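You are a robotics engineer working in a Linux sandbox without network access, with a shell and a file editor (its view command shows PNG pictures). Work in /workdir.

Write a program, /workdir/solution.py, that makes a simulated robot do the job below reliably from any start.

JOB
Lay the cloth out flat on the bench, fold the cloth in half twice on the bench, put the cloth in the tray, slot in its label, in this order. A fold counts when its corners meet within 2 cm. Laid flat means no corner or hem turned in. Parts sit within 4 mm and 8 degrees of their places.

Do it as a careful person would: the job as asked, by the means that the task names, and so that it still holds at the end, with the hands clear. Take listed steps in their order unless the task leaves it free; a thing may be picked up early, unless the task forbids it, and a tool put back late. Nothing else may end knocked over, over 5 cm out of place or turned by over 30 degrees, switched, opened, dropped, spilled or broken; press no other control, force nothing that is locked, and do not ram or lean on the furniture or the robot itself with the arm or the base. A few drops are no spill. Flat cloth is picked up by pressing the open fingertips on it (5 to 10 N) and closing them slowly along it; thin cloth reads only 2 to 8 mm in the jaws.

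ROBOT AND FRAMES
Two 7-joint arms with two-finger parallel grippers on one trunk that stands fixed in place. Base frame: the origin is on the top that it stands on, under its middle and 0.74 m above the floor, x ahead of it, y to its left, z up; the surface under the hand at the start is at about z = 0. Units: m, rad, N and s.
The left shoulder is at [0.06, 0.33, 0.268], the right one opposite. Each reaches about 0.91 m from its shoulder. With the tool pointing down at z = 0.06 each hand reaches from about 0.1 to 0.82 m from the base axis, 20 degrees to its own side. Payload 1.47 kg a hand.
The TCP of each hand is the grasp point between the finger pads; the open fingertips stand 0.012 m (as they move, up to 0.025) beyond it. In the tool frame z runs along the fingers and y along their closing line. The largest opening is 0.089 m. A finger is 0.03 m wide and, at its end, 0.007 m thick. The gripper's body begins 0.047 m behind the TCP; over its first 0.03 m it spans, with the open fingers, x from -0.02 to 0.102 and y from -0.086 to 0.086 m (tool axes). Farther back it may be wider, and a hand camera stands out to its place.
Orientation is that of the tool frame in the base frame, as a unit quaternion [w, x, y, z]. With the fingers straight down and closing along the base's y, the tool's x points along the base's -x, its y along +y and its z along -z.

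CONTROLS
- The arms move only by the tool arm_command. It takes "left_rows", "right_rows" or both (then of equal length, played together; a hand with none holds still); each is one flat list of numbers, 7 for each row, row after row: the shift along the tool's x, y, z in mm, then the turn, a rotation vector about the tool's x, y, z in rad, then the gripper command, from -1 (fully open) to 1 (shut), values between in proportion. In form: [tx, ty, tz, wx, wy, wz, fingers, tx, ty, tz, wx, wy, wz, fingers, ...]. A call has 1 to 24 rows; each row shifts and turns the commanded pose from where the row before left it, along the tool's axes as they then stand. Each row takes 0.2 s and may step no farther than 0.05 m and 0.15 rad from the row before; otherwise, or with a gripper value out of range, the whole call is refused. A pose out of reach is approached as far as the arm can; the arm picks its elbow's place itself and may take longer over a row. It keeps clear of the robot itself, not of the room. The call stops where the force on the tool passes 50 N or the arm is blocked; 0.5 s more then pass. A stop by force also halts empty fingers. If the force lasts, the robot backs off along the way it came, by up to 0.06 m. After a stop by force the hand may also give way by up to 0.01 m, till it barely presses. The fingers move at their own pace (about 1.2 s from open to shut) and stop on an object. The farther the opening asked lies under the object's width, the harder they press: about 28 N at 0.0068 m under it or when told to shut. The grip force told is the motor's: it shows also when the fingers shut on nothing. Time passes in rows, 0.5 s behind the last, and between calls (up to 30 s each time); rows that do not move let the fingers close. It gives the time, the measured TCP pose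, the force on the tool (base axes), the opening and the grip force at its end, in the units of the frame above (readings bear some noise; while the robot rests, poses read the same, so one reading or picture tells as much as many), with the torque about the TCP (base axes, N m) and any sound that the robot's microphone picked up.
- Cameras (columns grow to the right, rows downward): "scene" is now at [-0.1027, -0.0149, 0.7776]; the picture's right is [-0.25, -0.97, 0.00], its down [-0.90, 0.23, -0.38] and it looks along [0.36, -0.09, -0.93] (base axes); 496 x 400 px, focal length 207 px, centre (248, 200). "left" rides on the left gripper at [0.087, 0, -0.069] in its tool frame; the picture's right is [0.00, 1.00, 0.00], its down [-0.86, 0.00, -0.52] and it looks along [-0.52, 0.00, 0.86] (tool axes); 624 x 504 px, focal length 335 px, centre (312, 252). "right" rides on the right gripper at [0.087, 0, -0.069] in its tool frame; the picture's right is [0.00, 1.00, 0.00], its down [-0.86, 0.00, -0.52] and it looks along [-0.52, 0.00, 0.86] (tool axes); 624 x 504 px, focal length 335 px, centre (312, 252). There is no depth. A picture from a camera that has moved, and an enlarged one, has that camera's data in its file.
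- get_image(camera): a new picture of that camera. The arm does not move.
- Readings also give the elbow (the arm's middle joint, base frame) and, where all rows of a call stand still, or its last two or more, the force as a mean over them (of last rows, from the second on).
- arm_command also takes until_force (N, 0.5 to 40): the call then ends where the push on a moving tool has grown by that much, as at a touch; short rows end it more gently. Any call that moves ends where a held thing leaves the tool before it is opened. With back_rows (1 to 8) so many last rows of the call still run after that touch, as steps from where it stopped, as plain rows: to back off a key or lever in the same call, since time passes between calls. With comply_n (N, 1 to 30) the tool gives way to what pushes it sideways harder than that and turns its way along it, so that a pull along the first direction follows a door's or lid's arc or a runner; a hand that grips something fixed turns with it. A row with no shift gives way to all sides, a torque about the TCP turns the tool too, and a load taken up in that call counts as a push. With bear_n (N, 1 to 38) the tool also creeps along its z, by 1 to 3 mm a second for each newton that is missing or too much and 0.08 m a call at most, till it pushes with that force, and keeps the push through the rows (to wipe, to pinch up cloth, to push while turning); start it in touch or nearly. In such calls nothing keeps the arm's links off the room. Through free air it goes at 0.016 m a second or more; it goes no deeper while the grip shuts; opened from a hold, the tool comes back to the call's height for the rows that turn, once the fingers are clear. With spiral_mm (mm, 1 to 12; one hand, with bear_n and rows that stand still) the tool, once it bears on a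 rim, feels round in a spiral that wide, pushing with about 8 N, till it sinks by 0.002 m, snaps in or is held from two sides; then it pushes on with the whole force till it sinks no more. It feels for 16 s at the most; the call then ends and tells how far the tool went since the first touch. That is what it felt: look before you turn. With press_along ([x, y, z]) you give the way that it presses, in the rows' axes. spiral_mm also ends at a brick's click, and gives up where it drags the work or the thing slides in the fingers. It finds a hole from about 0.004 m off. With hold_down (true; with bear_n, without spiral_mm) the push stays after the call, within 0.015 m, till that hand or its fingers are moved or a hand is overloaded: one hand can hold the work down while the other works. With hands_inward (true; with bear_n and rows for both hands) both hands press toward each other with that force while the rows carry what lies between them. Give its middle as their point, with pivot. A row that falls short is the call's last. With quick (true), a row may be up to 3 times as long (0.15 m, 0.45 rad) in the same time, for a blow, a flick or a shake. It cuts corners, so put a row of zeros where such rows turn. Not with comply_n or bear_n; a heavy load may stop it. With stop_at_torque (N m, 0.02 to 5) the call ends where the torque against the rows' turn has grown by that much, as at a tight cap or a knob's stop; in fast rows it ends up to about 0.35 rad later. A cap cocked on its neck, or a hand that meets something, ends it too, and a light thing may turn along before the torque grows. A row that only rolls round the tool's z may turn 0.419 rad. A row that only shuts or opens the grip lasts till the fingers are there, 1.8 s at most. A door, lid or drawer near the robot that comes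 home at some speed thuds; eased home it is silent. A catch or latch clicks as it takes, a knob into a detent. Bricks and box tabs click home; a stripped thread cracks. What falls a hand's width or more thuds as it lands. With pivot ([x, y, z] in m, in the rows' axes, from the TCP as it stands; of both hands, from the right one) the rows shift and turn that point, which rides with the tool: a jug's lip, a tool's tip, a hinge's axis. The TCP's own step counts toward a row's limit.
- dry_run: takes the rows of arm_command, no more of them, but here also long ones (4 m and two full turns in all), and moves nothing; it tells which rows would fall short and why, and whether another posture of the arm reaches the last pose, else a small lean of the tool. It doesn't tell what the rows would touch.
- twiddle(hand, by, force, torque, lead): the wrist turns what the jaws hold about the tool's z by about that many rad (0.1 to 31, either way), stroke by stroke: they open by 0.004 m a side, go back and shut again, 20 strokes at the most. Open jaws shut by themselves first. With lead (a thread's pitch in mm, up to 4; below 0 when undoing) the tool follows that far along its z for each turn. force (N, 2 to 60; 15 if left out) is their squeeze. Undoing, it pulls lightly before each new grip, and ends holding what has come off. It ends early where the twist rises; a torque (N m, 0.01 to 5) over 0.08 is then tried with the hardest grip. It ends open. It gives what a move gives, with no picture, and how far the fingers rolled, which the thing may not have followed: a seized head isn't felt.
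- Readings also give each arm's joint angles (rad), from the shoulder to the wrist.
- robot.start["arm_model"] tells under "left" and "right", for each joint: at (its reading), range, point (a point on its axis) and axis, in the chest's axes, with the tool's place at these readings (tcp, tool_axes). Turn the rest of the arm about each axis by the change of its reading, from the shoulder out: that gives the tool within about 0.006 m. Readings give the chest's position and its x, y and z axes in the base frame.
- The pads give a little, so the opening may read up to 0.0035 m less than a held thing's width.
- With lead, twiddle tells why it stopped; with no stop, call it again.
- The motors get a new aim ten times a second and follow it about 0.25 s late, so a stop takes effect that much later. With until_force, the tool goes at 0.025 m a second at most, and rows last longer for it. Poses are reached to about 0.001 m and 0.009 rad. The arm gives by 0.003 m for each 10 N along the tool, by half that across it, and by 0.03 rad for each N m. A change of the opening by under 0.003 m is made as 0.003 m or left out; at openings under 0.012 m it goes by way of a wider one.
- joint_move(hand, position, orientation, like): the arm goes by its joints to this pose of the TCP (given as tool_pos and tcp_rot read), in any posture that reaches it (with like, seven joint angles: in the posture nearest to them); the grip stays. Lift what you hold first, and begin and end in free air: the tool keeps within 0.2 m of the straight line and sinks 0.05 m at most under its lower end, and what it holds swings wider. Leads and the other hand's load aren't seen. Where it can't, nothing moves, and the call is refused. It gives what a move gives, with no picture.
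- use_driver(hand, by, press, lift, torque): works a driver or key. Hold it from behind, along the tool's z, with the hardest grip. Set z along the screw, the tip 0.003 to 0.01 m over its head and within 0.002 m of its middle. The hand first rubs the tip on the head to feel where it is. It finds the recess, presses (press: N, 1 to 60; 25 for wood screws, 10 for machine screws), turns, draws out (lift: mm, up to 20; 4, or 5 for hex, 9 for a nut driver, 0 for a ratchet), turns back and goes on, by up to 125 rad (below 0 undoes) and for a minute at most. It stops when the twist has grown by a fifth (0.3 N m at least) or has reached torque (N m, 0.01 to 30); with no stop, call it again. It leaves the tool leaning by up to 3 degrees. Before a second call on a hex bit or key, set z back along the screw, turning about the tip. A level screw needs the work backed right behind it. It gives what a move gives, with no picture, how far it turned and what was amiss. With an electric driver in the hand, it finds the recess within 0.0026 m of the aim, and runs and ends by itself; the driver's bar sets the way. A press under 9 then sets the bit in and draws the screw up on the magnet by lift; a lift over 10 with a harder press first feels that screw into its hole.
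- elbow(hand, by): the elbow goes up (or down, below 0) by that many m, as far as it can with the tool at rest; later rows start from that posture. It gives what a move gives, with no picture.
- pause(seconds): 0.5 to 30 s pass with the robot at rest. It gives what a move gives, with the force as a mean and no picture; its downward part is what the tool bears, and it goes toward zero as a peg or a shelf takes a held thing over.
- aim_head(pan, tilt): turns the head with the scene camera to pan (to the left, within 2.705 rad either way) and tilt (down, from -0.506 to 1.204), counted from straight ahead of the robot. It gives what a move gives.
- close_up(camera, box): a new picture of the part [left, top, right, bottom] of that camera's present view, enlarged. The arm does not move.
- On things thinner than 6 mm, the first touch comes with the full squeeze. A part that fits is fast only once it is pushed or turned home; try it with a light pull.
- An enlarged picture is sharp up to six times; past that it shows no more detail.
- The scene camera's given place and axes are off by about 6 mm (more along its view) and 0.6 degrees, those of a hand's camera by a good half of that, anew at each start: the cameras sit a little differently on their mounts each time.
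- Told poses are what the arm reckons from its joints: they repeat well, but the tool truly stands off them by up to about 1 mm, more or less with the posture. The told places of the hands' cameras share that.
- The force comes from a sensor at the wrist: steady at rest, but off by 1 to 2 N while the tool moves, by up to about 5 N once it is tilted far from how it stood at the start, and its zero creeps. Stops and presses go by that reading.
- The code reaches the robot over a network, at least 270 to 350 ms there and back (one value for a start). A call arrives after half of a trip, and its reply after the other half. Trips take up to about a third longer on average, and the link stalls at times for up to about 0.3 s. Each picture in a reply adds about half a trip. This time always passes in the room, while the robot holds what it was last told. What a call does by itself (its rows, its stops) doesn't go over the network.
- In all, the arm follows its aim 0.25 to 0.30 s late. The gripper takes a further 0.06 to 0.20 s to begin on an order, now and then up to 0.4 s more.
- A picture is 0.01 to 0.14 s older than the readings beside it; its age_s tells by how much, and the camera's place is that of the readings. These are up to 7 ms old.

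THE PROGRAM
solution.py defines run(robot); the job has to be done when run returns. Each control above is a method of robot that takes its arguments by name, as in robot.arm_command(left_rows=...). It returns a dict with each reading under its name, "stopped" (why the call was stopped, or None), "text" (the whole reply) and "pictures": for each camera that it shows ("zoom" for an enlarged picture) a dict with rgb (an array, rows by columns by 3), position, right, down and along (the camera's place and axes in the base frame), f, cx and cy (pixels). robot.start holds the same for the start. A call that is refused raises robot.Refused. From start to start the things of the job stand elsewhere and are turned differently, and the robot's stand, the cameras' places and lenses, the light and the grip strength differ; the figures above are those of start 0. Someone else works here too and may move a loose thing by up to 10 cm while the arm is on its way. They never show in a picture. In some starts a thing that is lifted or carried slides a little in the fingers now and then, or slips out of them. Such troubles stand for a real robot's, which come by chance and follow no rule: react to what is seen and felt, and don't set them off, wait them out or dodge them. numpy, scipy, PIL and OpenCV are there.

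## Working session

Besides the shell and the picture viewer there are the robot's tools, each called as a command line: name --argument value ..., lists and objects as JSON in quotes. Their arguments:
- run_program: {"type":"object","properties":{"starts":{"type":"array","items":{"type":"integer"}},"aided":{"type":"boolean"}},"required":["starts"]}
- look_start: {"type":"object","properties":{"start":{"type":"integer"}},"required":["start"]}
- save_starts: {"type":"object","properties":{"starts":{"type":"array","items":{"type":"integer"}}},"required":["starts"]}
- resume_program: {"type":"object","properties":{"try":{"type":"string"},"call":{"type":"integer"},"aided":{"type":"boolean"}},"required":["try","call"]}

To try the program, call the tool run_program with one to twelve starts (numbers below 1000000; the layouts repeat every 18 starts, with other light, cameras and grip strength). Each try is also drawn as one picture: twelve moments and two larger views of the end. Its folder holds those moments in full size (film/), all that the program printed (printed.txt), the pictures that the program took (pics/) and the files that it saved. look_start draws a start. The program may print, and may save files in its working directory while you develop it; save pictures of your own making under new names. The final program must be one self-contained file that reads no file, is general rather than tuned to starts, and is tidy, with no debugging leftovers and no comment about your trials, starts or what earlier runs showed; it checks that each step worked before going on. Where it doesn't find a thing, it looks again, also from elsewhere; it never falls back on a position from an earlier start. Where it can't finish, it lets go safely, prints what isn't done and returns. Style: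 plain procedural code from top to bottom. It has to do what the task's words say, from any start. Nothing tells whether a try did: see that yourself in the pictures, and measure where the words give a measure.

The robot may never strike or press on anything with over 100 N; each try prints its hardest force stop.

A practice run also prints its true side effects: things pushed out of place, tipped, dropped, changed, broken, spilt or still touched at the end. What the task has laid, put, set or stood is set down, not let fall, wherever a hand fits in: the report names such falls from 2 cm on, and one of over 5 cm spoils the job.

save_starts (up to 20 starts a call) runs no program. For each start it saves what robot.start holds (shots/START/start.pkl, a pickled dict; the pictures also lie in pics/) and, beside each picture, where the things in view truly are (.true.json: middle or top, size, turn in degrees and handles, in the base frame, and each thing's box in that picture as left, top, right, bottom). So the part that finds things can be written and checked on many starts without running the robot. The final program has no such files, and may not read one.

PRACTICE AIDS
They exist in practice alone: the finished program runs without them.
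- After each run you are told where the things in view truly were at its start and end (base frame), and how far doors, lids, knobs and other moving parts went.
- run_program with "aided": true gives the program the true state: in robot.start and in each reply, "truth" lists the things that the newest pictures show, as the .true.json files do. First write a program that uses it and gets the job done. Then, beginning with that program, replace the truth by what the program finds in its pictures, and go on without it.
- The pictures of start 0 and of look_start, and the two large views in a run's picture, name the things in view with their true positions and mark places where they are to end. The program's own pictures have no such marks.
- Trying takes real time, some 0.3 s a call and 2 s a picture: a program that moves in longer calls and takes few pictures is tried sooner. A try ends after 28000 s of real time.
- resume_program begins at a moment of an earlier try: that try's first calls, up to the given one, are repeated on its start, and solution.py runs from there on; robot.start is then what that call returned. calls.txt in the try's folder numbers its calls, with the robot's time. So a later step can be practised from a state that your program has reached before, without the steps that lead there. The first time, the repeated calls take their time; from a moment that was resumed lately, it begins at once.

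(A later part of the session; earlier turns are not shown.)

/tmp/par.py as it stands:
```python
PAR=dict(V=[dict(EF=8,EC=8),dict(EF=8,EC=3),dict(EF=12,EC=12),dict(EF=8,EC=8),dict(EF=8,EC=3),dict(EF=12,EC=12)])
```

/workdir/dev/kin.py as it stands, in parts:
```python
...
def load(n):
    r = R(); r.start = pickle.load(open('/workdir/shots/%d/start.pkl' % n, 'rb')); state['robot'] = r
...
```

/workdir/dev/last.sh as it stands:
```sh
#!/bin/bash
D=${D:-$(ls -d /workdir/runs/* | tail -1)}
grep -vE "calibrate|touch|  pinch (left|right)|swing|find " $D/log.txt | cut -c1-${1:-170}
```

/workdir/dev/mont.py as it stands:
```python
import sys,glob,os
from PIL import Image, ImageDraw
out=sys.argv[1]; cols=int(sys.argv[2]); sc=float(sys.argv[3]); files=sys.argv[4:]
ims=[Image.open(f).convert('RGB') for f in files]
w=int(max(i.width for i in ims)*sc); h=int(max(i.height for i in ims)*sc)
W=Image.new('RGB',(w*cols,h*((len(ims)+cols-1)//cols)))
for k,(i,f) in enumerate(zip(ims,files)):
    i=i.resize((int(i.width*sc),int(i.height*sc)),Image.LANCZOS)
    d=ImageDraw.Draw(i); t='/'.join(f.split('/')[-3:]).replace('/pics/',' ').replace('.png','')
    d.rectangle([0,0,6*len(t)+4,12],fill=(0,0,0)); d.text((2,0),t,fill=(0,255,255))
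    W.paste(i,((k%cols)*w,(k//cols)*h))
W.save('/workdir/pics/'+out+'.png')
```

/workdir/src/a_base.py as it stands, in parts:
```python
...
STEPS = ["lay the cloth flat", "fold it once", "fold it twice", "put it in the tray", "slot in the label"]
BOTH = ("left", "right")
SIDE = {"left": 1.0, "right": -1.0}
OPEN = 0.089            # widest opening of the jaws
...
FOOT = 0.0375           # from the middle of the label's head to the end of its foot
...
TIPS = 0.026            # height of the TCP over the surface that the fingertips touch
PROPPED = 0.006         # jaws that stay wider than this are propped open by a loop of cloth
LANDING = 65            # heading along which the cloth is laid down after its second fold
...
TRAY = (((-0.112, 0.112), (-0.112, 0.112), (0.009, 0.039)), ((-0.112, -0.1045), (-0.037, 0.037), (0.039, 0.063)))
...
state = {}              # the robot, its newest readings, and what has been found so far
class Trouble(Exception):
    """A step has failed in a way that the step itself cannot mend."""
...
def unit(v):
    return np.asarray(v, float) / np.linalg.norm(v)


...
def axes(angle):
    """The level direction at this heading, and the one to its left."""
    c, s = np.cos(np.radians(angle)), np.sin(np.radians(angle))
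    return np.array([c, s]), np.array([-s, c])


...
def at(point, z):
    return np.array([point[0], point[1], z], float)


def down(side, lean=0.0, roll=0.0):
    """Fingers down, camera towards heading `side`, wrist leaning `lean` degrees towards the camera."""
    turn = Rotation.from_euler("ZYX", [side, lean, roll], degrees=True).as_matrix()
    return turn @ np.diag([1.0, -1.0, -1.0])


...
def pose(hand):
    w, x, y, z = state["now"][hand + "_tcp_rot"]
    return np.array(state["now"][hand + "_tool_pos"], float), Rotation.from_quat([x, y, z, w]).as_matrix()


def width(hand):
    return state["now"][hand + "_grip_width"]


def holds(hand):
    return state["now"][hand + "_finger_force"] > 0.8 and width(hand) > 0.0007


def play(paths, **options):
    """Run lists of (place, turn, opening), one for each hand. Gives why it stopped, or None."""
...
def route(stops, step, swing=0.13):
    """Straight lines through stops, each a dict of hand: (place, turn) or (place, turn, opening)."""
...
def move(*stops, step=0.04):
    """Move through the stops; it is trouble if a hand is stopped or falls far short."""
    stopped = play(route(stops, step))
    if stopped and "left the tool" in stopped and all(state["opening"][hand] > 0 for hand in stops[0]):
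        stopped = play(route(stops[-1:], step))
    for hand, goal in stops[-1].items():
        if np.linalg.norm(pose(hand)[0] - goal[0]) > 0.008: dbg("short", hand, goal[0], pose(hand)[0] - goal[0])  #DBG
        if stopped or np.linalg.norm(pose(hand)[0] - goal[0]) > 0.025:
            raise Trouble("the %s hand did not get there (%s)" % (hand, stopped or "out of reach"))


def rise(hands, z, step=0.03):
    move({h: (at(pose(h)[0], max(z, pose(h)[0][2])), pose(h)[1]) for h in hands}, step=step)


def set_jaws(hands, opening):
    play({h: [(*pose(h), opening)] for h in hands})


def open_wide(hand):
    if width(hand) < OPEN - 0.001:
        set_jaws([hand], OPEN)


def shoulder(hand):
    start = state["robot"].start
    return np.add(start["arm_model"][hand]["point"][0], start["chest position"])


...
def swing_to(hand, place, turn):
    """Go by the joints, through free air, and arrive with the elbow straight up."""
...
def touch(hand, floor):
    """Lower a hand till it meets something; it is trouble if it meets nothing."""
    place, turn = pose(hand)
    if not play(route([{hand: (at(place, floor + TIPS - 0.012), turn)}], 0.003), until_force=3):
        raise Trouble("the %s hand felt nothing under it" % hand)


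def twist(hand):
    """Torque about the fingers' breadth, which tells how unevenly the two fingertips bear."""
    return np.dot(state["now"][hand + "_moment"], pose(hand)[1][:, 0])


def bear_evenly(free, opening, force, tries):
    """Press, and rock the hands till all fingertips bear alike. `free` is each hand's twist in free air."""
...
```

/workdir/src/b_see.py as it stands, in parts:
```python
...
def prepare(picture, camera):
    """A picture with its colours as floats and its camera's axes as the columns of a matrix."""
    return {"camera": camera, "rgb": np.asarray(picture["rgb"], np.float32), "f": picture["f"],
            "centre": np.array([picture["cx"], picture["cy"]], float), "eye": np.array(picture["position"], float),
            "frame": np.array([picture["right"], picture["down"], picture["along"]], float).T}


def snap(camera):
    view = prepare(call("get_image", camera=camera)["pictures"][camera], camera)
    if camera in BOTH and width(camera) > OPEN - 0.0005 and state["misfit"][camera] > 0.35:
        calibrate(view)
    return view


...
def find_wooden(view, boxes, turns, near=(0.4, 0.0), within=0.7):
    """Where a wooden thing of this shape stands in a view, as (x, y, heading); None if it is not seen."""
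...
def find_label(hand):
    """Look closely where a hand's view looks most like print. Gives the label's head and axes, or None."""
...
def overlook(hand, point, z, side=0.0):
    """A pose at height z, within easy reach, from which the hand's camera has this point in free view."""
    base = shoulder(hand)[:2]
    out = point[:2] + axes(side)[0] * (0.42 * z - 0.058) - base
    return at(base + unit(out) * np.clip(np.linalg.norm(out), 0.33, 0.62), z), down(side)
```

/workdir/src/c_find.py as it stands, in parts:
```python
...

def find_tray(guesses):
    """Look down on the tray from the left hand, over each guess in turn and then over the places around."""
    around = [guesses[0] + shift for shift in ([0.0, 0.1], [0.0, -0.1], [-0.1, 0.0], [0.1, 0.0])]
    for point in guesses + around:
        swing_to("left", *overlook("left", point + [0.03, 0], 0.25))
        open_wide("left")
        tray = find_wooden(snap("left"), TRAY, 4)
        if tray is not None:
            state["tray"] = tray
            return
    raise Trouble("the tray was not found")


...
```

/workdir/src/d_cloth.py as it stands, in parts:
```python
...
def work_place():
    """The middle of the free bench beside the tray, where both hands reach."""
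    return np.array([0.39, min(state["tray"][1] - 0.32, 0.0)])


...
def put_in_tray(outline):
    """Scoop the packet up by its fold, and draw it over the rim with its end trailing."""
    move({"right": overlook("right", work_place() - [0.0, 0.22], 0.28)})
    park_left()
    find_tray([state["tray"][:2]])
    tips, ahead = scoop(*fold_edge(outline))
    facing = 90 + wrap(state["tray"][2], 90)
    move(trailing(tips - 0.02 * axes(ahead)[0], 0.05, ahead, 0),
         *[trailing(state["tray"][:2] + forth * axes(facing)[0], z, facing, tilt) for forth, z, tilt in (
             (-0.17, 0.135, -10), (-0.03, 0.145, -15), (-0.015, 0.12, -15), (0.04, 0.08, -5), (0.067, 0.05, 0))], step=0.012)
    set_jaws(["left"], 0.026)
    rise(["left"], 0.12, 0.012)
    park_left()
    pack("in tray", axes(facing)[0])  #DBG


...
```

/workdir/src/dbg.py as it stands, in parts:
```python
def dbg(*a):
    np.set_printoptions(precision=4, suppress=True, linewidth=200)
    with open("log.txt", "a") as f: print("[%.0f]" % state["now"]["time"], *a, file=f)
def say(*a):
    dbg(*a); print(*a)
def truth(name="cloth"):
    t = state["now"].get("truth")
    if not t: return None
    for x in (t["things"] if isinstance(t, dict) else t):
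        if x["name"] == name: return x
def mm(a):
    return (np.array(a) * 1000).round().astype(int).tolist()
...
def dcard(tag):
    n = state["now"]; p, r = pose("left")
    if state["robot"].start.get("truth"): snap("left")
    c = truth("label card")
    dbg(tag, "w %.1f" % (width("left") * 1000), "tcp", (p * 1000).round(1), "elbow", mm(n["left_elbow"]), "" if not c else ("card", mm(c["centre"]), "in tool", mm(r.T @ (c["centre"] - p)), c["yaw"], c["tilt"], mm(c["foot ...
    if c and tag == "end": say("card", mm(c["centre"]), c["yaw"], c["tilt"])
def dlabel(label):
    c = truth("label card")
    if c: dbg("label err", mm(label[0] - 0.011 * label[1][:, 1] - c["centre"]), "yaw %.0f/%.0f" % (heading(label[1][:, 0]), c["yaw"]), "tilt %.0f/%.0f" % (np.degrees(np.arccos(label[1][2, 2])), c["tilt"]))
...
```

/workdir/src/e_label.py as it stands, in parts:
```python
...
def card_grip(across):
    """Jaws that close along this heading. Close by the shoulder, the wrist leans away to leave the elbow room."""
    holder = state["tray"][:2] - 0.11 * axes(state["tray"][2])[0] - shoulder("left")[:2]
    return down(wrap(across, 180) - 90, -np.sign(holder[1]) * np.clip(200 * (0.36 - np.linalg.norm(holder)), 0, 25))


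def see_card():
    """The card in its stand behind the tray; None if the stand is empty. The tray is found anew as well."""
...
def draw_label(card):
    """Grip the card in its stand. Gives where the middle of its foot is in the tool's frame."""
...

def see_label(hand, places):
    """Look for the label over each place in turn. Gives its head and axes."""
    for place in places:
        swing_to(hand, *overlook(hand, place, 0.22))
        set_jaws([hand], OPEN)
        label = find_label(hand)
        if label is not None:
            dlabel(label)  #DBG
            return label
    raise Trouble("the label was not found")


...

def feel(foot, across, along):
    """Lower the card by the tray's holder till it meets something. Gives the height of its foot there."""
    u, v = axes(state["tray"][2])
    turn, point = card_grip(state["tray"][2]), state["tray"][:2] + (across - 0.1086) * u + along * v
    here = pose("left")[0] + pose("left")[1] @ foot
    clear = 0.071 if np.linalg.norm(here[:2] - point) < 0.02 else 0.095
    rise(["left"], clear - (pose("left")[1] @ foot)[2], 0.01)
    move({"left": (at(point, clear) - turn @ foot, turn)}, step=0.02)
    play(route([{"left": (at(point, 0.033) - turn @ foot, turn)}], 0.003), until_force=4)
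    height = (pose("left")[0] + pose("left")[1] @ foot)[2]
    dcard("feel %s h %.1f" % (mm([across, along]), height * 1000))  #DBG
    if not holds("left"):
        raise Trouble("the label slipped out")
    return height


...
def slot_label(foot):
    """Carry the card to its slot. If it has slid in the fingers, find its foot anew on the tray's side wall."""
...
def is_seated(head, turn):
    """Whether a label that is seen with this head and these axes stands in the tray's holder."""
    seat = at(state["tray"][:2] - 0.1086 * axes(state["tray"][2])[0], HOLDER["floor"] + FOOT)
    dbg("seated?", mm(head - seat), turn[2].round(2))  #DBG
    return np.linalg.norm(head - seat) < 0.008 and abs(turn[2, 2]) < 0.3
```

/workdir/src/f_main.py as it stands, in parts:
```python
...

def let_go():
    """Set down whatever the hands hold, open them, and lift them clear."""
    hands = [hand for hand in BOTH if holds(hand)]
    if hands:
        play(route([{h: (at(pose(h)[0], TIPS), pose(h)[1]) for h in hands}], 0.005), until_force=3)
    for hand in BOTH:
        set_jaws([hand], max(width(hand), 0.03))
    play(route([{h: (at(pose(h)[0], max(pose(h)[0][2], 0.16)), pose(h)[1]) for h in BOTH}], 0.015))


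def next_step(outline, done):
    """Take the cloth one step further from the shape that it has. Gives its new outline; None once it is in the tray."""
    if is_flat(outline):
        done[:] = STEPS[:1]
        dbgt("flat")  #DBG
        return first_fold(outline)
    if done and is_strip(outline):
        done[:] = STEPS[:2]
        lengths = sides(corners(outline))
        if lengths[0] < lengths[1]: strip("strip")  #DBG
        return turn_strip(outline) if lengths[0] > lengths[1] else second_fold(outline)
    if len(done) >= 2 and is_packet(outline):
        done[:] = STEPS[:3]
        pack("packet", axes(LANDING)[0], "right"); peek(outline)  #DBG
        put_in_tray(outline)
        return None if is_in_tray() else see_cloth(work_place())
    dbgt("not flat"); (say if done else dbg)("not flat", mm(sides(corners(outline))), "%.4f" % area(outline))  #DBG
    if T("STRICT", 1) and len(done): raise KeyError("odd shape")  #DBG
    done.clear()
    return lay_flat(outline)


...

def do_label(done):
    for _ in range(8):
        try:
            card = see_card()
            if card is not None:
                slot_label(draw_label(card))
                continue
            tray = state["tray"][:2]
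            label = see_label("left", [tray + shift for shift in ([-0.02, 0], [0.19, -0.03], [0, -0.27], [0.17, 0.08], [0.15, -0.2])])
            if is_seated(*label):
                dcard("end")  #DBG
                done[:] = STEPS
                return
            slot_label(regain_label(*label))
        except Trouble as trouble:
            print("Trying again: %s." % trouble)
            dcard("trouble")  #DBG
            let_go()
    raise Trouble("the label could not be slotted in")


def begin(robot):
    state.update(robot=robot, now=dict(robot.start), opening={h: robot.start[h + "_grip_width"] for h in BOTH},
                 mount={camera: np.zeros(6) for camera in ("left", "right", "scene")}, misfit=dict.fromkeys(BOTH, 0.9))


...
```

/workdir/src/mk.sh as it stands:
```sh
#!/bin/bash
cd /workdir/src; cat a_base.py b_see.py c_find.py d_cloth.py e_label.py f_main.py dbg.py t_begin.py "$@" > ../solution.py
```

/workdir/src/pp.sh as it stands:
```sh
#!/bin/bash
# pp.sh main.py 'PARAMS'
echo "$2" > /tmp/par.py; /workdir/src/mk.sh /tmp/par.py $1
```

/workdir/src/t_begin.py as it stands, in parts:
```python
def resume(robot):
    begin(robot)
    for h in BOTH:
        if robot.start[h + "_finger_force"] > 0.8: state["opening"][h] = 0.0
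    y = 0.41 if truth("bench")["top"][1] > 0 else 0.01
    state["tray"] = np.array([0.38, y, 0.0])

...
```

```bash
cd /workdir/runs; ls -d 16[3-9]_* ; cat 166_*/printed.txt | cut -c1-250; grep -E "touched|closed|lifted" 166_*/log.txt | cut -c1-200; grep -E "edges|label|STOP|trouble" 167_*/log.txt 168_start104/log.txt | cut -c1-230 | head -50
```

```text
163_start40
164_start43
164_start46
164_start47
164_start48
164_start49
164_start57
165_start40
165_start43
165_start50
165_start51
165_start52
165_start53
165_start54
165_start55
165_start56
165_start57
165_start58
165_start59
166_start43
167_start60
167_start61
167_start62
167_start63
167_start64
167_start75
168_start100
168_start101
168_start102
168_start104
169_start101
{'name': 'label card', 'centre': [0.58, -0.03, 0.013], 'size': [0.082, 0.053, 0.002], 'yaw': 89.0, 'tilt': 153, 'foot_top_z': [0.0, 0.025]}
lifted left 82.0 15.4 [-12, 1, -11] 89.0 153
{'name': 'label card', 'centre': [0.392, -0.292, 0.001], 'size': [0.082, 0.053, 0.002], 'yaw': -179.0, 'tilt': 180, 'foot_top_z': [0.0, 0.002]}
lifted right 81.6 14.7 [0, -12, -15] 180.0 180
every row is in reach
[-1.4, 1.9, 2.5] [0.6, 0.2, -0.3]
[33] touched [591, -31, 21] [-0.3, -0.1, 0.6]
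[37] closed [591, -31, 24] 0.082 16.3 [-0.4, 0.6, 3.2]
[39] lifted left 82.0 15.4 [-12, 1, -11] 89.0 153
[68] touched [393, -280, 13] [0.0, 0.1, 0.4]
[72] closed [393, -280, 16] 0.0816 15.7 [-0.8, -0.4, 2.9]
[74] lifted right 81.6 14.7 [0, -12, -15] 180.0 180
167_start60/log.txt:[41] label 0.07 [591, -30, 10] [90. 23. -1.] [-0.14  0.92]
167_start60/log.txt:[41] label err [0, -1, 1] yaw -90/90 tilt 23/153
167_start60/log.txt:[53] edges stopped in row 12 (left hand): the force on the tool changed by as much as was asked; the commanded pose now lies on the row's line, as far along as the tool got [0, 0, 12]
167_start60/log.txt:[78] label 0.10 [391, -282, 4] [ 0.  0. -1.] [-0.2   0.15]
167_start60/log.txt:[78] label err [1, -3, 3] yaw -180/0 tilt 1/180
167_start60/log.txt:[87] edges stopped in row 12 (right hand): the force on the tool changed by as much as was asked; the commanded pose now lies on the row's line, as far along as the tool got [1, 0, 11]
167_start60/log.txt:[89] STOP stopped in row 4 (right hand): the held thing left the tool; the commanded pose is now the measured one
167_start60/log.txt:[89] trouble w 88.7 tcp [454.    9.  250.1] elbow [126, 276, 553] ('card', [391, -268, 1], 'in tool', [-64, 277, 248], 0.0, 180, [0, 2])
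167_start61/log.txt:[71] label 0.07 [271, 10, 75] [  97. -271.   -8.] [ 0.   -0.42]
167_start61/log.txt:[71] label err [0, 0, -1] yaw 90/90 tilt 89/90
167_start62/log.txt:[41] label 0.03 [511, -31, 14] [ 90. -17.   0.] [ 1.08 -0.61]
167_start62/log.txt:[41] label err [1, -1, -1] yaw 90/90 tilt 17/17
167_start62/log.txt:[54] edges stopped in row 13 (left hand): the force on the tool changed by as much as was asked; the commanded pose now lies on the row's line, as far along as the tool got [1, 0, 7]
167_start62/log.txt:[78] label 0.07 [390, -281, 7] [179.   1.   2.] [-0.17  0.15]
167_start62/log.txt:[78] label err [1, 0, 6] yaw -1/-1 tilt 2/0
167_start62/log.txt:[88] edges stopped in row 12 (right hand): the force on the tool changed by as much as was asked; the commanded pose now lies on the row's line, as far along as the tool got [1, 0, 10]
167_start62/log.txt:[91] STOP stopped in row 10 (right hand): the held thing left the tool; the commanded pose is now the measured one
167_start62/log.txt:[91] trouble w 88.8 tcp [457.7   9.2 249.6] elbow [128, 275, 552] ('card', [392, -292, 1], 'in tool', [-66, 301, 248], -1.0, 0, [0, 2])
167_start62/log.txt:[110] label 0.10 [397, -279, 4] [180.  -0.   1.] [-0.29  0.12]
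167_start62/log.txt:[110] label err [5, 2, 3] yaw 0/-1 tilt 1/0
167_start62/log.txt:[124] edges stopped in row 13 (left hand): the force on the tool changed by as much as was asked; the commanded pose now lies on the row's line, as far along as the tool got [0, -1, 9]
167_start62/log.txt:[127] trouble w 77.0 tcp [ 397.  -278.9   18.6] elbow [199, 85, 366] ('card', [397, -292, 1], 'in tool', [13, 0, 18], -1.0, 0, [0, 2])
167_start62/log.txt:[152] label 0.07 [400, -279, 4] [180.   3.   1.] [-0.23  0.14]
167_start62/log.txt:[152] label err [3, 1, 4] yaw -0/-1 tilt 3/0
167_start62/log.txt:[163] edges stopped in row 12 (left hand): the force on the tool changed by as much as was asked; the commanded pose now lies on the row's line, as far along as the tool got [1, 0, 9]
167_start62/log.txt:[166] trouble w 77.3 tcp [ 400.5 -279.5   18.1] elbow [201, 85, 362] ('card', [401, -290, 1], 'in tool', [10, 0, 17], 0.0, 0, [0, 2])
167_start62/log.txt:[187] label 0.08 [404, -278, 2] [180.   0.   0.] [-0.29  0.15]
167_start62/log.txt:[187] label err [3, 0, 1] yaw -0/0 tilt 1/0
167_start62/log.txt:[198] edges stopped in row 12 (left hand): the force on the tool changed by as much as was asked; the commanded pose now lies on the row's line, as far along as the tool got [0, 0, 11]
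167_start62/log.txt:[201] trouble w 77.0 tcp [ 404.  -278.7   18.2] elbow [203, 85, 357] ('card', [403, -288, 1], 'in tool', [9, 1, 17], 0.0, 0, [0, 2])
167_start62/log.txt:[205] STOP stopped in row 3 (left hand): the held thing left the tool; the commanded pose is now the measured one
167_start62/log.txt:[221] label 0.09 [406, -276, 4] [180.   0.   0.] [-0.29  0.16]
167_start62/log.txt:[221] label err [3, 1, 3] yaw -0/0 tilt 0/0
167_start62/log.txt:[233] edges stopped in row 12 (left hand): the force on the tool changed by as much as was asked; the commanded pose now lies on the row's line, as far along as the tool got [1, 0, 9]
167_start62/log.txt:[236] trouble w 76.2 tcp [ 407.2 -275.7   18.7] elbow [204, 85, 359] ('card', [407, -288, 1], 'in tool', [12, 0, 18], -1.0, 0, [0, 2])
167_start62/log.txt:[258] label 0.10 [410, -276, 3] [180.   0.   0.] [-0.28  0.15]
167_start62/log.txt:[258] label err [3, 1, 2] yaw -0/-1 tilt 0/0
167_start62/log.txt:[270] edges stopped in row 13 (left hand): the force on the tool changed by as much as was asked; the commanded pose now lies on the row's line, as far along as the tool got [1, 0, 10]
167_start62/log.txt:[273] trouble w 77.0 tcp [ 410.3 -277.7   18.3] elbow [204, 84, 354] ('card', [410, -288, 1], 'in tool', [10, 0, 17], -1.0, 0, [0, 2])
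167_start62/log.txt:[300] label 0.07 [412, -277, 1] [179.   1.  -0.] [-0.23  0.16]
167_start62/log.txt:[300] label err [1, 0, 0] yaw -1/-1 tilt 1/0
167_start62/log.txt:[310] edges stopped in row 12 (left hand): the force on the tool changed by as much as was asked; the commanded pose now lies on the row's line, as far along as the tool got [1, -1, 12]
167_start62/log.txt:[314] trouble w 77.3 tcp [ 412.3 -277.9   18.5] elbow [204, 84, 352] ('card', [411, -287, 1], 'in tool', [9, 1, 18], -1.0, 0, [0, 2])
167_start62/log.txt:[318] STOP stopped in row 3 (left hand): the held thing left the tool; the commanded pose is now the measured one
167_start62/log.txt:[338] label 0.07 [412, -276, 2] [180.   1.   0.] [-0.23  0.15]
167_start62/log.txt:[338] label err [1, -1, 1] yaw -0/-1 tilt 1/0
167_start62/log.txt:[348] edges stopped in row 12 (left hand): the force on the tool changed by as much as was asked; the commanded pose now lies on the row's line, as far along as the tool got [1, 0, 11]
167_start62/log.txt:[351] trouble w 77.0 tcp [ 413.3 -276.8   18.6] elbow [207, 86, 355] ('card', [413, -286, 1], 'in tool', [9, 0, 18], -1.0, 0, [0, 2])
167_start63/log.txt:[38] label 0.06 [395, -15, 16] [90.  4.  2.] [ 0.64 -0.68]
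167_start63/log.txt:[38] label err [-1, -1, 0] yaw 90/90 tilt 4/0grep: 168_start104/log.txt: No such file or directory
```

```bash
cd /workdir/runs/190_start66; ls pics | grep png | tr '\n' ' '; ls -l --time-style=full-iso pics | grep png | awk '{print substr($7,1,8), $9}' | tr '\n' ';'
```

```text
000_left.png 000_right.png 000_scene.png 002_left.png 005_right.png 008_left.png 013_left.png 024_right.png 025_zoom.png 026_zoom.png 044_right.png 045_zoom.png 061_right.png 062_zoom.png 078_right.png 079_zoom.png 094_right.png 095_zoom.png 109_right.png 110_zoom.png 00:00:00 000_left.png;00:00:00 000_right.png;00:00:00 000_scene.png;00:00:00 002_left.png;00:00:00 005_right.png;00:00:00 008_left.png;00:00:00 013_left.png;00:00:00 024_right.png;00:00:00 025_zoom.png;00:00:00 026_zoom.png;00:00:00 044_right.png;00:00:00 045_zoom.png;00:00:00 061_right.png;00:00:00 062_zoom.png;00:00:00 078_right.png;00:00:00 079_zoom.png;00:00:00 094_right.png;00:00:00 095_zoom.png;00:00:00 109_right.png;00:00:00 110_zoom.png;
```

```bash
cd /workdir/src; cat > t_pick.py <<'E'

def run(robot):
    resume(robot)
    hand = "right"
    head = np.array([0.384, -0.259, 0.0])
    for V in PAR["V"]:
        lean, N = V.get("lean", 0), V.get("N", 3)
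        turn = down(V.get("yaw", 0), lean)
        tip = np.array([-0.015 * (lean < 0), 0, 0.012])
        spot = head - turn @ tip + [V.get("dx", 0), 0, 0]
        try:
            move({hand: (spot + [0, 0, 0.03], turn, OPEN)}, {hand: (spot + [0, 0, 0.008], turn, OPEN)}, step=0.03)
            play(route([{hand: (spot - [0, 0, 0.008], turn)}], 0.003), until_force=3)
            out = ["z %.1f" % (pose(hand)[0][2] * 1000)]
            for ws in V.get("W", [[0.089, 0.086, 0.086, 0.083, 0.083, 0.080, 0.080, 0.077, 0.077, 0.077, 0.077]]):
                p = pose(hand)[0]
                ext = lambda w: np.sqrt(0.055 ** 2 - (0.035465 - (0.0889 - max(w, 0.0815)) / 2) ** 2)
                w0 = width(hand)
                if V.get("pos"): st = play({hand: [(p - (ext(w) - ext(w0)) * turn[:, 2] * V["pos"], turn, w) for w in ws]})
                else: st = play({hand: [(p, turn, w) for w in ws]}, bear_n=N, press_along=(turn.T @ [0, 0, -1]).tolist())
                n = state["now"]; out.append("| w %.1f f %.1f z %.1f N %.1f %s" % (width(hand) * 1000, n[hand + "_finger_force"], pose(hand)[0][2] * 1000, n[hand + "_wrist_force"][2], "ST" if st else ""))
            st = play(route([{hand: (pose(hand)[0] + [0, 0, 0.04], turn)}], 0.006))
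            say({k: v for k, v in V.items() if k != "W"}, *out, "=> w %.1f f %.1f" % (width(hand) * 1000, state["now"][hand + "_finger_force"]), "HOLDS" if holds(hand) else "")
            if holds(hand):
                snap(hand); c = truth("label card"); say("    ", c and (mm(c["centre"] - pose(hand)[0]), c["tilt"]))
                play(route([{hand: (pose(hand)[0] - [0, 0, 0.036], turn)}], 0.006))
                set_jaws([hand], OPEN); rise([hand], 0.1); snap(hand); c = truth("label card")
                head = at(np.array(c["centre"][:2]) + [-0.011, 0], 0); say("    now", c)
        except (Trouble, robot.Refused) as t: say(V, t)
E
./pp.sh t_pick.py 'PAR=dict(V=[dict(W=[[w]*3 for w in (0.086,0.083,0.080,0.077,0.074)]), dict(N=2), dict(pos=0.8), dict(lean=-10), dict(lean=-25), dict(lean=-40), dict(yaw=4), dict(W=[[0.0855]*3+[0.0825]*3+[0.0795]*4])])'; sed -n 20,28p ../runs/190_start66/calls.txt; grep -m1 "label err" ../runs/190_start66/log.txt
```

```text
20 39.7 s close_up
21 40.4 s close_up
22 42.0 s joint_move
23 44.0 s arm_command
24 47.3 s arm_command
25 48.8 s arm_command
26 50.3 s arm_command
27 51.8 s arm_command
28 55.1 s arm_command
[39] label err [0, 0, 0] yaw 89/90 tilt 1/0
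```

resume_program --try "190_start66" --call 21 --aided true

```text
start 66: the program ran to its end; ended at 130 s after 46 calls; force stops 0; side effects: none; picture: runs/191_start66/film.png
truly, at the start (base frame, m): cloth middle [0.183, -0.711, 0.006], its own corners [[0.309, -0.827, 0.003], [0.332, -0.62, 0.005], [0.041, -0.617, 0.001], [0.04, -0.755, 0.001]], 60% lying open; bench top [0.225, -0.22, 0.0], turned 90.0 degrees; tray top [0.38, 0.01, 0.014], turned 90.0 degrees; label card middle [0.55, -0.03, 0.035], turned 90.0 degrees; tray middle [0.38, 0.01, 0.037], turned 90.0 degrees; fabric project board middle [0.42, 0.01, 0.012], turned 90.0 degrees
truly, at the end (base frame, m): cloth middle [0.183, -0.711, 0.006], its own corners [[0.309, -0.827, 0.003], [0.332, -0.62, 0.005], [0.041, -0.617, 0.001], [0.04, -0.755, 0.001]], 60% lying open; bench top [0.225, -0.22, 0.0], turned 90.0 degrees; tray top [0.38, 0.01, 0.014], turned 90.0 degrees; label card middle [0.396, -0.258, 0.001], turned 91.0 degrees; tray middle [0.38, 0.01, 0.037], turned 90.0 degrees; fabric project board middle [0.42, 0.01, 0.012], turned 90.0 degrees
{} z 12.5 | w 86.4 f 1.7 z 13.6 N 3.2  | w 82.8 f 0.3 z 14.9 N 1.3 ST | w 80.8 f 2.4 z 16.1 N 5.6  | w 77.2 f 1.9 z 18.1 N 3.2  | w 74.8 f 1.7 z 19.1 N 3.0  => w 71.6 f 0.0 
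{'N': 2} z 12.7 | w 76.8 f 0.0 z 18.3 N 0.8 ST => w 76.8 f 0.0 
{'pos': 0.8} z 12.5 | w 78.4 f 4.1 z 17.8 N 7.4  => w 76.8 f 0.0 
{'lean': -10} z 14.6 | w 82.5 f 0.7 z 17.5 N 2.0 ST => w 76.3 f 0.0 
{'lean': -25} z 17.7 | w 81.6 f 12.1 z 20.6 N 1.9  => w 81.6 f 11.7 HOLDS
     ([4, 1, -19], 0)
    now {'name': 'label card', 'centre': [0.396, -0.259, 0.001], 'size': [0.082, 0.053, 0.002], 'yaw': 90.0, 'tilt': 0, 'foot_top_z': [0.0, 0.002]}
{'lean': -40} z 19.1 | w 81.9 f 11.0 z 21.4 N 5.7  => w 81.9 f 10.9 HOLDS
     ([8, 0, -20], 0)
    now {'name': 'label card', 'centre': [0.396, -0.259, 0.001], 'size': [0.082, 0.053, 0.002], 'yaw': 90.0, 'tilt': 0, 'foot_top_z': [0.0, 0.002]}
{'yaw': 4} z 12.4 | w 82.8 f 0.8 z 15.1 N 2.0 ST => w 76.8 f 0.0 
{} z 12.4 | w 82.8 f 0.1 z 15.0 N 0.9 ST => w 78.9 f 0.0
```

```bash
cd /workdir/src; python3 - <<'E'
def sub(f,a,b):
    s=open(f).read(); assert s.count(a)==1,(f,a,s.count(a)); open(f,'w').write(s.replace(a,b))
sub('a_base.py','''    stopped = play(route(stops, step))
    if stopped and "left the tool" in stopped and all(state["opening"][hand] > 0 for hand in stops[0]):
        stopped = play(route(stops[-1:], step))
''','''    paths = route(stops, step)
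    stopped = play(paths)
    for _ in range(3):
        if stopped and "left the tool" in stopped and all(holds(hand) or state["opening"][hand] > 0 for hand in paths):
            rows = [dict(zip(paths, goals)) for goals in zip(*paths.values())]
            passed = np.argmin([sum(np.linalg.norm(row[h][0] - pose(h)[0]) for h in row) for row in rows])
            stopped = play(route(rows[passed:], step))
''')
sub('a_base.py','''PROPPED =''','''CORNER = np.array([-0.0144, 0.0, 0.0143])   # the fingertips' back corners in the tool frame, at the label's width
LEAN = 28               # lean of the hand at which these corners are its lowest points
PROPPED =''')
sub('c_find.py','''def find_tray(''','''def park_right():
    """The right hand waits beside the free bench, out of the left hand's way."""
    swing_to("right", *overlook("right", work_place() - [0.0, 0.22], 0.28))


def find_tray(''')
sub('d_cloth.py','''    move({"right": overlook("right", work_place() - [0.0, 0.22], 0.28)})
''','''    park_right()
''')
s=open('e_label.py').read()
a=s.index('def see_label'); b=s.index('def feel(')
s=s[:a]+'''def see_label():
    """Look for the label over the tray, then all around it. Gives its head and axes."""
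    for shift in ([-0.02, 0], [0.19, -0.03], [0, -0.27], [0.17, 0.08], [0.15, -0.2], [-0.13, 0], [0, 0.16], [-0.1, -0.25]):
        swing_to("left", *overlook("left", state["tray"][:2] + shift, 0.22))
        open_wide("left")
        label = find_label("left")
        if label is not None:
            dlabel(label)  #DBG
            return label
    raise Trouble("the label was not found")


def lies_flat(card):
    return card[2, 2] > 0.965


def edge_grip(head, card):
    """Pose for taking a card by its head's short edges. A flat card is caught only by the corners of leaning fingertips."""
    along = unit(at(card[:, 0], card[2, 0] * (abs(card[2, 0]) > 0.07)))
    up = unit([0, 0, 1] - along[2] * along)
    turn = np.array([np.cross(up, along), along, -up]).T
    if not lies_flat(card):
        return head + 0.008 * up, turn, up
    turn = turn @ Rotation.from_euler("y", LEAN, degrees=True).as_matrix()
    return head - turn @ CORNER, turn, up


def lift_by_edges(hand, head, card):
    """Look at a lying card from close by and lift it. Gives its axes as it lay."""
    grip, turn, up = edge_grip(head, card)
    swing_to(hand, grip + 0.16 * up, turn)
    move({hand: (grip + 0.09 * up, turn, OPEN)})
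    head, card = find_label(hand) or (head, card)
    dlabel((head, card))  #DBG
    grip, turn, up = edge_grip(head, card)
    move(*[{hand: (grip + height * up, turn)} for height in (0.09, 0.02)], step=0.02)
    free = {hand: twist(hand)}
    felt = play(route([{hand: (grip - 0.012 * up, turn)}], 0.003), until_force=3)
    dbg("edges", bool(felt), mm(pose(hand)[0] - grip))  #DBG
    if felt:
        bear_evenly(free, OPEN, 5, 4)
    for openings in ([0.086, 0.086, 0.083, 0.083], [0.08] * 3, [0.077] * 3, [0.077] * 2):
        play({hand: [(*pose(hand), opening) for opening in openings]}, **({"bear_n": 4} if felt else {}))
    dbg("closed", (1000 * pose(hand)[0]).round(1), "w %.1f" % (1000 * width(hand)), state["now"][hand + "_finger_force"], state["now"][hand + "_wrist_force"])  #DBG
    rise([hand], 0.14, 0.008)
    if not holds(hand):
        raise Trouble("the label was not gripped")
    return card


def pass_label():
    """The left hand takes the card from the right one by its faces. Gives where its foot is in the left tool's frame."""
    head, right, left = at(work_place() + [0.02, 0.1], 0.16), down(90, -30 - LEAN), down(0, 0, -60)
    move({"right": (head - right @ CORNER, right)}, step=0.02)
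    if not holds("right"):
        raise Trouble("the label slipped out")
    swing_to("left", head - 0.1 * left[:, 2], left)
    set_jaws(["left"], 0.022)
    move({"left": (head - 0.016 * left[:, 2], left)}, step=0.01)
    set_jaws(["left"], 0.0)
    if not holds("left"):
        raise Trouble("the label was not handed over")
    set_jaws(["right"], OPEN)
    move({"right": (head - 0.09 * right[:, 2], right)}, step=0.015)
    dcard("passed")  #DBG
    park_right()
    swing_to("left", at(state["tray"][:2] - [0.11, 0.02], 0.2), card_grip(state["tray"][2]))
    return np.array([0.0, 0.0, 0.016 + FOOT])


def regain_label(head, card):
    """Slot in a fallen card by way of the right hand; one that it cannot take as it lies is laid on the free bench."""
    hand = "right" if np.linalg.norm((head - shoulder("right"))[:2]) < 0.66 else "left"
    if hand == "right":
        swing_to("left", *overlook("left", state["tray"][:2] + [0.0, 0.32], 0.28))
    card = lift_by_edges(hand, head, card)
    if hand == "right" and lies_flat(card):
        slot_label(pass_label())
        return
    turn = down(-90 * SIDE[hand], -LEAN * lies_flat(card))
    move(*[{hand: (at(work_place() + [0.0, 0.05], z), turn)} for z in (0.14, 0.07)], step=0.02)
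    touch(hand, -0.014)
    set_jaws([hand], OPEN)
    rise([hand], 0.14)
    park_right()


'''+s[b:]
open('e_label.py','w').write(s)
s=open('f_main.py').read()
a=s.index('def let_go'); b=s.index('def next_step')
s=s[:a]+'''def let_go():
    """Set down whatever the hands hold, open them, and lift them clear."""
    hands = [hand for hand in BOTH if holds(hand)]
    if hands:
        play(route([{h: (at(pose(h)[0], 0.012), pose(h)[1]) for h in hands}], 0.005), until_force=3)
    for hand in BOTH:
        set_jaws([hand], min(width(hand) + 0.025, OPEN))
    for _ in range(3):
        if not play(route([{h: (at(pose(h)[0], max(pose(h)[0][2], 0.16)), pose(h)[1]) for h in BOTH}], 0.015)):
            break


'''+s[b:]
a=s.index('def do_label'); b=s.index('def begin')
s=s[:a]+'''def do_label(done):
    lost = False
    for _ in range(14):
        try:
            if lost:
                park_right()
            card, lost = see_card(), False
            if card is not None:
                slot_label(draw_label(card))
                continue
            label = see_label()
            if is_seated(*label):
                dcard("end")  #DBG
                done[:] = STEPS
                return
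            regain_label(*label)
        except (Trouble, state["robot"].Refused) as trouble:
            print("Trying again: %s." % trouble)
            dcard("trouble")  #DBG
            let_go()
            lost = True
    raise Trouble("the label could not be slotted in")


'''+s[b:]
open('f_main.py','w').write(s)
E
python3 - <<'E'
exec(open('/workdir/src/a_base.py').read())
np.set_printoptions(precision=2,suppress=True)
r=down(90,-58); l=down(0,0,-60); print(r); print(l)
c=r@Rotation.from_euler("y",-28,degrees=True).as_matrix(); print("card top dir",c[:,0],"normal",-c[:,2])
o=down(-90,45); print(np.array([-o[:,1],-o[:,2],o[:,0]]).T)
E
```

```text
[[ 0.    1.    0.  ]
 [ 0.53 -0.    0.85]
 [ 0.85  0.   -0.53]]
[[ 1.    0.    0.  ]
 [ 0.   -0.5  -0.87]
 [ 0.    0.87 -0.5 ]]
card top dir [0.   0.87 0.5 ] normal [-0.   -0.5   0.87]
[[ 1.    0.    0.  ]
 [ 0.   -0.71 -0.71]
 [-0.    0.71 -0.71]]
```

```bash
cd /workdir/src; cat > t_drop.py <<'E'

def run(robot):
    begin(robot)
    tray = find_wooden(prepare(robot.start["pictures"]["scene"], "scene"), TRAY, 4)
    find_tray([tray[:2]]); park_right()
    for k, (dx, dy, z) in enumerate(PAR["D"]):
        try:
            if k == 0: draw_label(see_card())
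            else:
                turn = card_grip(0); p = at(state["tray"][:2] - [0.1086, 0], 0.094) - 0.018 * at(turn[:2, 2], 0)
                swing_to("left", at(p, 0.16), turn); set_jaws(["left"], 0.025); move({"left": (p, turn)}, step=0.015); set_jaws(["left"], 0.0)
            rise(["left"], 0.15, 0.01); p, r = pose("left")
            move({"left": (at(state["tray"][:2] + [dx, dy], 0.15), r)}, {"left": (at(state["tray"][:2] + [dx, dy], z), r)}, step=0.02)
            set_jaws(["left"], 0.012)
        except Trouble as t: print(t)
        let_go(); snap("left"); say("fell", truth("label card"))
        try: do_label([])
        except Trouble as t: print(t); return
E
./pp.sh t_drop.py 'PAR=dict(D=[(0.135,-0.03,0.14),(-0.135,0.0,0.14),(0.0,0.0,0.15)])'
```

```text
(no output)
```

run_program --starts '[69]' --aided true

```text
start 69: the program ran to its end; ended at 1061 s after 920 calls; force stops 0; side effects: none; picture: runs/192_start69/film.png
truly, at the start (base frame, m): cloth middle [0.222, -0.624, 0.006], its own corners [[0.36, -0.726, 0.003], [0.36, -0.518, 0.005], [0.071, -0.545, 0.001], [0.084, -0.682, 0.001]], 60% lying open; bench top [0.225, -0.22, 0.0], turned 90.0 degrees; tray top [0.38, 0.01, 0.014], turned 90.0 degrees; label card middle [0.55, -0.03, 0.035], turned 90.0 degrees; tray middle [0.38, 0.01, 0.037], turned 90.0 degrees; fabric project board middle [0.42, 0.01, 0.012], turned 90.0 degrees
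truly, at the end (base frame, m): cloth middle [0.222, -0.624, 0.006], its own corners [[0.36, -0.726, 0.003], [0.36, -0.518, 0.005], [0.071, -0.545, 0.001], [0.084, -0.682, 0.001]], 60% lying open; bench top [0.225, -0.22, 0.0], turned 90.0 degrees; tray top [0.38, 0.01, 0.014], turned 90.0 degrees; label card middle [0.244, 0.009, 0.026], turned -90.0 degrees; tray middle [0.379, 0.01, 0.037], turned 90.0 degrees; fabric project board middle [0.42, 0.01, 0.012], turned 90.0 degrees
fell {'name': 'label card', 'centre': [0.499, -0.02, 0.031], 'size': [0.082, 0.053, 0.002], 'yaw': 90.0, 'tilt': 53, 'foot_top_z': [0.009, 0.052]}
card [272, 9, 65] -90.0 86
fell {'name': 'label card', 'centre': [0.244, 0.009, 0.026], 'size': [0.082, 0.053, 0.002], 'yaw': -90.0, 'tilt': 90, 'foot_top_z': [0.0, 0.053]}
Trying again: the label was not found.
Trying again: the label was not found.
Trying again: the label was not found.
Trying again: the label was not found.
Trying again: the label was not found.
Trying again: the label was not found.
Trying again: the label was not found.
Trying again: the label was not found.
Trying again: the label was not found.
Trying again: the label was not found.
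Trying again: the label was not found.
Trying again: the label was not found.
Trying again: the label was not found.
Trying again: the label was not found.
the label could not be slotted in
```

```bash
/workdir/dev/last.sh 190 | grep -vE "card edge|uneven" | tail -70
```

```text
[12] card [549, -29] 0.1 tray [379, 10] 0.0
[20] gripped w 1.6 tcp [549.8 -29.7  63.1] elbow [249, 217, 468] ('card', [550, -30, 35], 'in tool', [0, 0, 28], 90.0, 90, [9, 62])
[31] fell {'name': 'label card', 'centre': [0.499, -0.02, 0.031], 'size': [0.082, 0.053, 0.002], 'yaw': 90.0, 'tilt': 53, 'foot_top_z': [0.009, 0.052]}
[42] label 0.07 [493, -19, 40] [90. 52. -0.] [ 0.49 -0.05]
[42] label err [0, 1, 0] yaw 90/90 tilt 52/53
[42] seated? [222, -30, -37] [0.   0.79 0.61]
[51] label err [0, 1, 0] yaw 90/90 tilt 52/53
[58] edges True [1, 0, 3]
[69] closed [494.  -18.9  53.7] w 82.1 12.6 [0.0, -0.4, 4.2]
[104] label 0.07 [390, -245, 1] [180.  -0.   0.] [-0.2   0.16]
[104] label err [-1, 1, 0] yaw -0/-1 tilt 0/0
[104] seated? [120, -256, -75] [0.   0.01 1.  ]
[113] label 0.02 [390, -246, 1] [180.  -0.  -0.] [-0.22  0.11]
[113] label err [-1, 0, 0] yaw -0/-1 tilt 0/0
[119] edges True [0, 1, -3]
[127] STOP stopped in row 4 (right hand): the held thing left the tool; the commanded pose is now the measured one
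[132] closed [ 393.3 -240.5   20.2] w 82.1 12.4 [-1.2, 0.1, 3.9]
[152] passed w 1.6 tcp [ 409.8 -194.3  167.9] elbow [163, 221, 525] ('card', [410, -218, 155], 'in tool', [0, 1, 27], -1.0, 30, [141, 169])
[165] feel [-2, 0] h 65.1 w 1.6 tcp [268.3  11.1 118.6] elbow [66, 315, 565] ('card', [269, 10, 92], 'in tool', [1, -1, 27], -90.0, 90, [65, 119])
[170] feel [-2, 0] h 65.0 w 1.6 tcp [268.2  11.2 118.5] elbow [66, 315, 565] ('card', [268, 10, 92], 'in tool', [1, 0, 27], -90.0, 90, [65, 119])
[174] feel [0, 0] h 65.0 w 1.6 tcp [269.5  10.3 118.5] elbow [67, 313, 565] ('card', [270, 10, 92], 'in tool', [0, -1, 26], -90.0, 90, [65, 119])
[181] feel [0, 0] h 39.1 w 1.6 tcp [270.7  11.5  92.6] elbow [78, 300, 564] ('card', [271, 11, 66], 'in tool', [0, 0, 27], -90.0, 90, [39, 93])
[196] label 0.09 [272, 11, 76] [ 120. -271.  -31.] [ 0.07 -0.4 ]
[196] label err [1, 0, 0] yaw 89/-90 tilt 89/90
[196] seated? [-107, -109, 0] [0.01 1.   0.02]
[204] label 0.14 [269, 10, 78] [ 123. -271.  -32.] [-0.48 -0.41]
[204] label err [-2, -1, 24] yaw -90/-90 tilt 89/90
[216] edges False [0, 1, -12]
[223] closed [269.4  10.6  73.5] w 82.1 13.0 [-0.1, -0.1, 0.6]
[252] label 0.08 [391, -216, 3] [180.   1.   1.] [-0.26  0.13]
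[252] label err [0, 1, 2] yaw -0/-1 tilt 1/0
[252] seated? [121, -226, -73] [ 0.01 -0.01  1.  ]
[260] label 0.06 [391, -218, 1] [179.  -0.   0.] [-0.23  0.02]
[260] label err [-1, -1, 0] yaw -1/-1 tilt 0/0
[266] edges True [-1, 0, -3]
[275] closed [ 390.4 -212.1   20.3] w 81.5 11.9 [-0.9, -0.1, 3.9]
[294] passed w 1.6 tcp [ 410.2 -195.7  168.2] elbow [164, 221, 525] ('card', [410, -219, 155], 'in tool', [0, 0, 27], 0.0, 30, [141, 169])
[306] feel [-2, 0] h 64.3 w 1.6 tcp [267.9   9.6 117.8] elbow [69, 315, 565] ('card', [268, 9, 91], 'in tool', [1, 0, 27], -90.0, 90, [65, 118])
[311] feel [-2, 0] h 64.3 w 1.6 tcp [269.2   9.  117.8] elbow [70, 313, 565] ('card', [269, 9, 91], 'in tool', [0, 0, 27], -90.0, 90, [65, 118])
[317] feel [0, 0] h 38.2 w 1.6 tcp [270.1   9.8  91.7] elbow [80, 299, 563] ('card', [271, 9, 65], 'in tool', [1, -1, 27], -90.0, 90, [39, 92])
[332] label 0.17 [273, 9, 75] [88. 94.  2.] [ 0.04 -0.6 ]
[332] label err [0, 0, -1] yaw 90/-90 tilt 94/86
[332] seated? [2, -1, -2] [ 0.    1.   -0.06]
[332] end w 88.4 tcp [393.2  10.8 220. ] elbow [94, 297, 562] ('card', [272, 9, 65], 'in tool', [-121, 1, 155], -90.0, 86, [39, 92])
[332] card [272, 9, 65] -90.0 86
[353] fell {'name': 'label card', 'centre': [0.244, 0.009, 0.026], 'size': [0.082, 0.053, 0.002], 'yaw': -90.0, 'tilt': 90, 'foot_top_z': [0.0, 0.053]}
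[397] trouble w 88.7 tcp [ 311.8 -236.   220.1] elbow [141, 154, 494] ('card', [244, 9, 26], 'in tool', [-68, -245, 195], -90.0, 90, [0, 53])
[448] trouble w 88.7 tcp [ 311.9 -236.7  220. ] elbow [140, 154, 494] ('card', [244, 9, 26], 'in tool', [-68, -246, 194], -90.0, 90, [0, 53])
[500] trouble w 88.7 tcp [ 312.7 -235.8  219.7] elbow [140, 154, 494] ('card', [244, 9, 26], 'in tool', [-68, -245, 194], -90.0, 90, [0, 53])
[552] trouble w 88.7 tcp [ 311.6 -236.1  219.9] elbow [141, 154, 494] ('card', [244, 9, 26], 'in tool', [-68, -245, 194], -90.0, 90, [0, 53])
[602] trouble w 88.7 tcp [ 312.2 -235.8  220.8] elbow [140, 155, 495] ('card', [244, 9, 26], 'in tool', [-68, -246, 194], -90.0, 90, [0, 53])
[652] trouble w 88.7 tcp [ 311.5 -237.   220.2] elbow [142, 154, 494] ('card', [244, 9, 26], 'in tool', [-68, -246, 194], -90.0, 90, [0, 53])
[702] trouble w 88.7 tcp [ 309.9 -238.   220. ] elbow [140, 153, 494] ('card', [244, 9, 26], 'in tool', [-66, -247, 194], -90.0, 90, [0, 53])
[751] trouble w 88.7 tcp [ 309.7 -238.   219. ] elbow [140, 153, 493] ('card', [244, 9, 26], 'in tool', [-66, -246, 194], -90.0, 90, [0, 53])
[802] trouble w 88.7 tcp [ 311.  -237.2  219.8] elbow [141, 154, 494] ('card', [244, 9, 26], 'in tool', [-67, -247, 193], -90.0, 90, [0, 53])
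[854] trouble w 88.7 tcp [ 311.2 -238.6  219.5] elbow [141, 152, 493] ('card', [244, 9, 26], 'in tool', [-68, -247, 194], -90.0, 90, [0, 53])
[904] trouble w 88.7 tcp [ 312.4 -235.9  221.2] elbow [140, 154, 495] ('card', [244, 9, 26], 'in tool', [-69, -246, 194], -90.0, 90, [0, 53])
[953] trouble w 88.7 tcp [ 312.2 -236.4  220.2] elbow [140, 154, 494] ('card', [244, 9, 26], 'in tool', [-68, -246, 194], -90.0, 90, [0, 53])
[1002] trouble w 88.7 tcp [ 312.7 -236.1  220.4] elbow [141, 154, 494] ('card', [244, 9, 26], 'in tool', [-68, -245, 194], -90.0, 90, [0, 53])
[1053] trouble w 88.7 tcp [ 311.9 -236.5  219.5] elbow [140, 153, 494] ('card', [244, 9, 26], 'in tool', [-68, -245, 194], -90.0, 90, [0, 53])
```

```bash
cd /workdir/runs/192_start69; python3 - <<'E'
import glob,json
fs=sorted(glob.glob('pics/*_left.json'))
for f in fs:
    P=json.load(open(f)); 
    print(f[5:8], [round(x,2) for x in P['position']], end='; ')
    if int(f[5:8])>300: break
E
echo; grep -n "35[0-9]\.\|36[0-9]\." calls.txt | head -20
```

```text
000 [0.38, -0.01, 0.36]; 002 [0.54, 0.02, 0.32]; 007 [0.55, 0.01, 0.32]; 012 [0.55, -0.12, 0.13]; 021 [0.51, -0.11, 0.23]; 025 [0.55, 0.01, 0.32]; 028 [0.56, -0.02, 0.32]; 031 [0.48, 0.01, 0.29]; 064 [0.55, 0.01, 0.32]; 068 [0.56, -0.02, 0.32]; 070 [0.48, 0.01, 0.29]; 076 [0.67, -0.01, 0.29]; 082 [0.47, -0.2, 0.29]; 113 [0.5, -0.13, 0.2]; 120 [0.27, -0.07, 0.19]; 125 [0.27, -0.07, 0.19]; 129 [0.27, -0.08, 0.19]; 134 [0.27, -0.07, 0.16]; 139 [0.55, 0.01, 0.32]; 143 [0.56, -0.02, 0.32]; 145 [0.48, 0.01, 0.29]; 171 [0.38, -0.16, 0.32]; 174 [0.56, -0.02, 0.32]; 176 [0.48, 0.01, 0.29]; 201 [0.5, -0.14, 0.2]; 208 [0.27, -0.08, 0.19]; 212 [0.27, -0.08, 0.19]; 216 [0.27, -0.08, 0.16]; 222 [0.55, 0.01, 0.32]; 225 [0.56, -0.02, 0.32]; 227 [0.48, 0.01, 0.29]; 231 [0.48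, 0.01, 0.29]; 244 [0.24, -0.08, 0.23]; 247 [0.55, 0.01, 0.32]; 250 [0.56, -0.02, 0.32]; 252 [0.48, 0.01, 0.29]; 257 [0.67, -0.01, 0.29]; 263 [0.46, -0.2, 0.29]; 268 [0.67, 0.09, 0.29]; 273 [0.58, -0.11, 0.29]; 278 [0.37, 0.01, 0.29]; 284 [0.5, 0.17, 0.29]; 289 [0.4, -0.24, 0.29]; 293 [0.4, -0.24, 0.29]; 300 [0.55, 0.01, 0.32]; 303 [0.56, -0.02, 0.32]; 
204:204 350.1 s arm_command
205:205 351.2 s arm_command
206:206 352.6 s arm_command
207:207 353.1 s get_image
208:208 356.0 s joint_move
209:209 357.9 s arm_command
210:210 358.3 s get_image
211:211 360.3 s joint_move
212:212 361.4 s arm_command
213:213 361.8 s get_image
214:214 363.9 s joint_move
215:215 364.3 s get_image
216:216 364.9 s close_up
217:217 365.5 s close_up
218:218 366.0 s close_up
219:219 368.2 s joint_move
220:220 368.6 s get_image
221:221 369.1 s close_up
222:222 369.8 s close_up
```

```bash
cd /workdir/runs/192_start69/pics; python3 ../../../dev/mont.py m1 3 0.75 252_left.png 253_zoom.png 278_left.png 279_zoom.png 280_zoom.png 284_left.png
```

```text
(no output)
```

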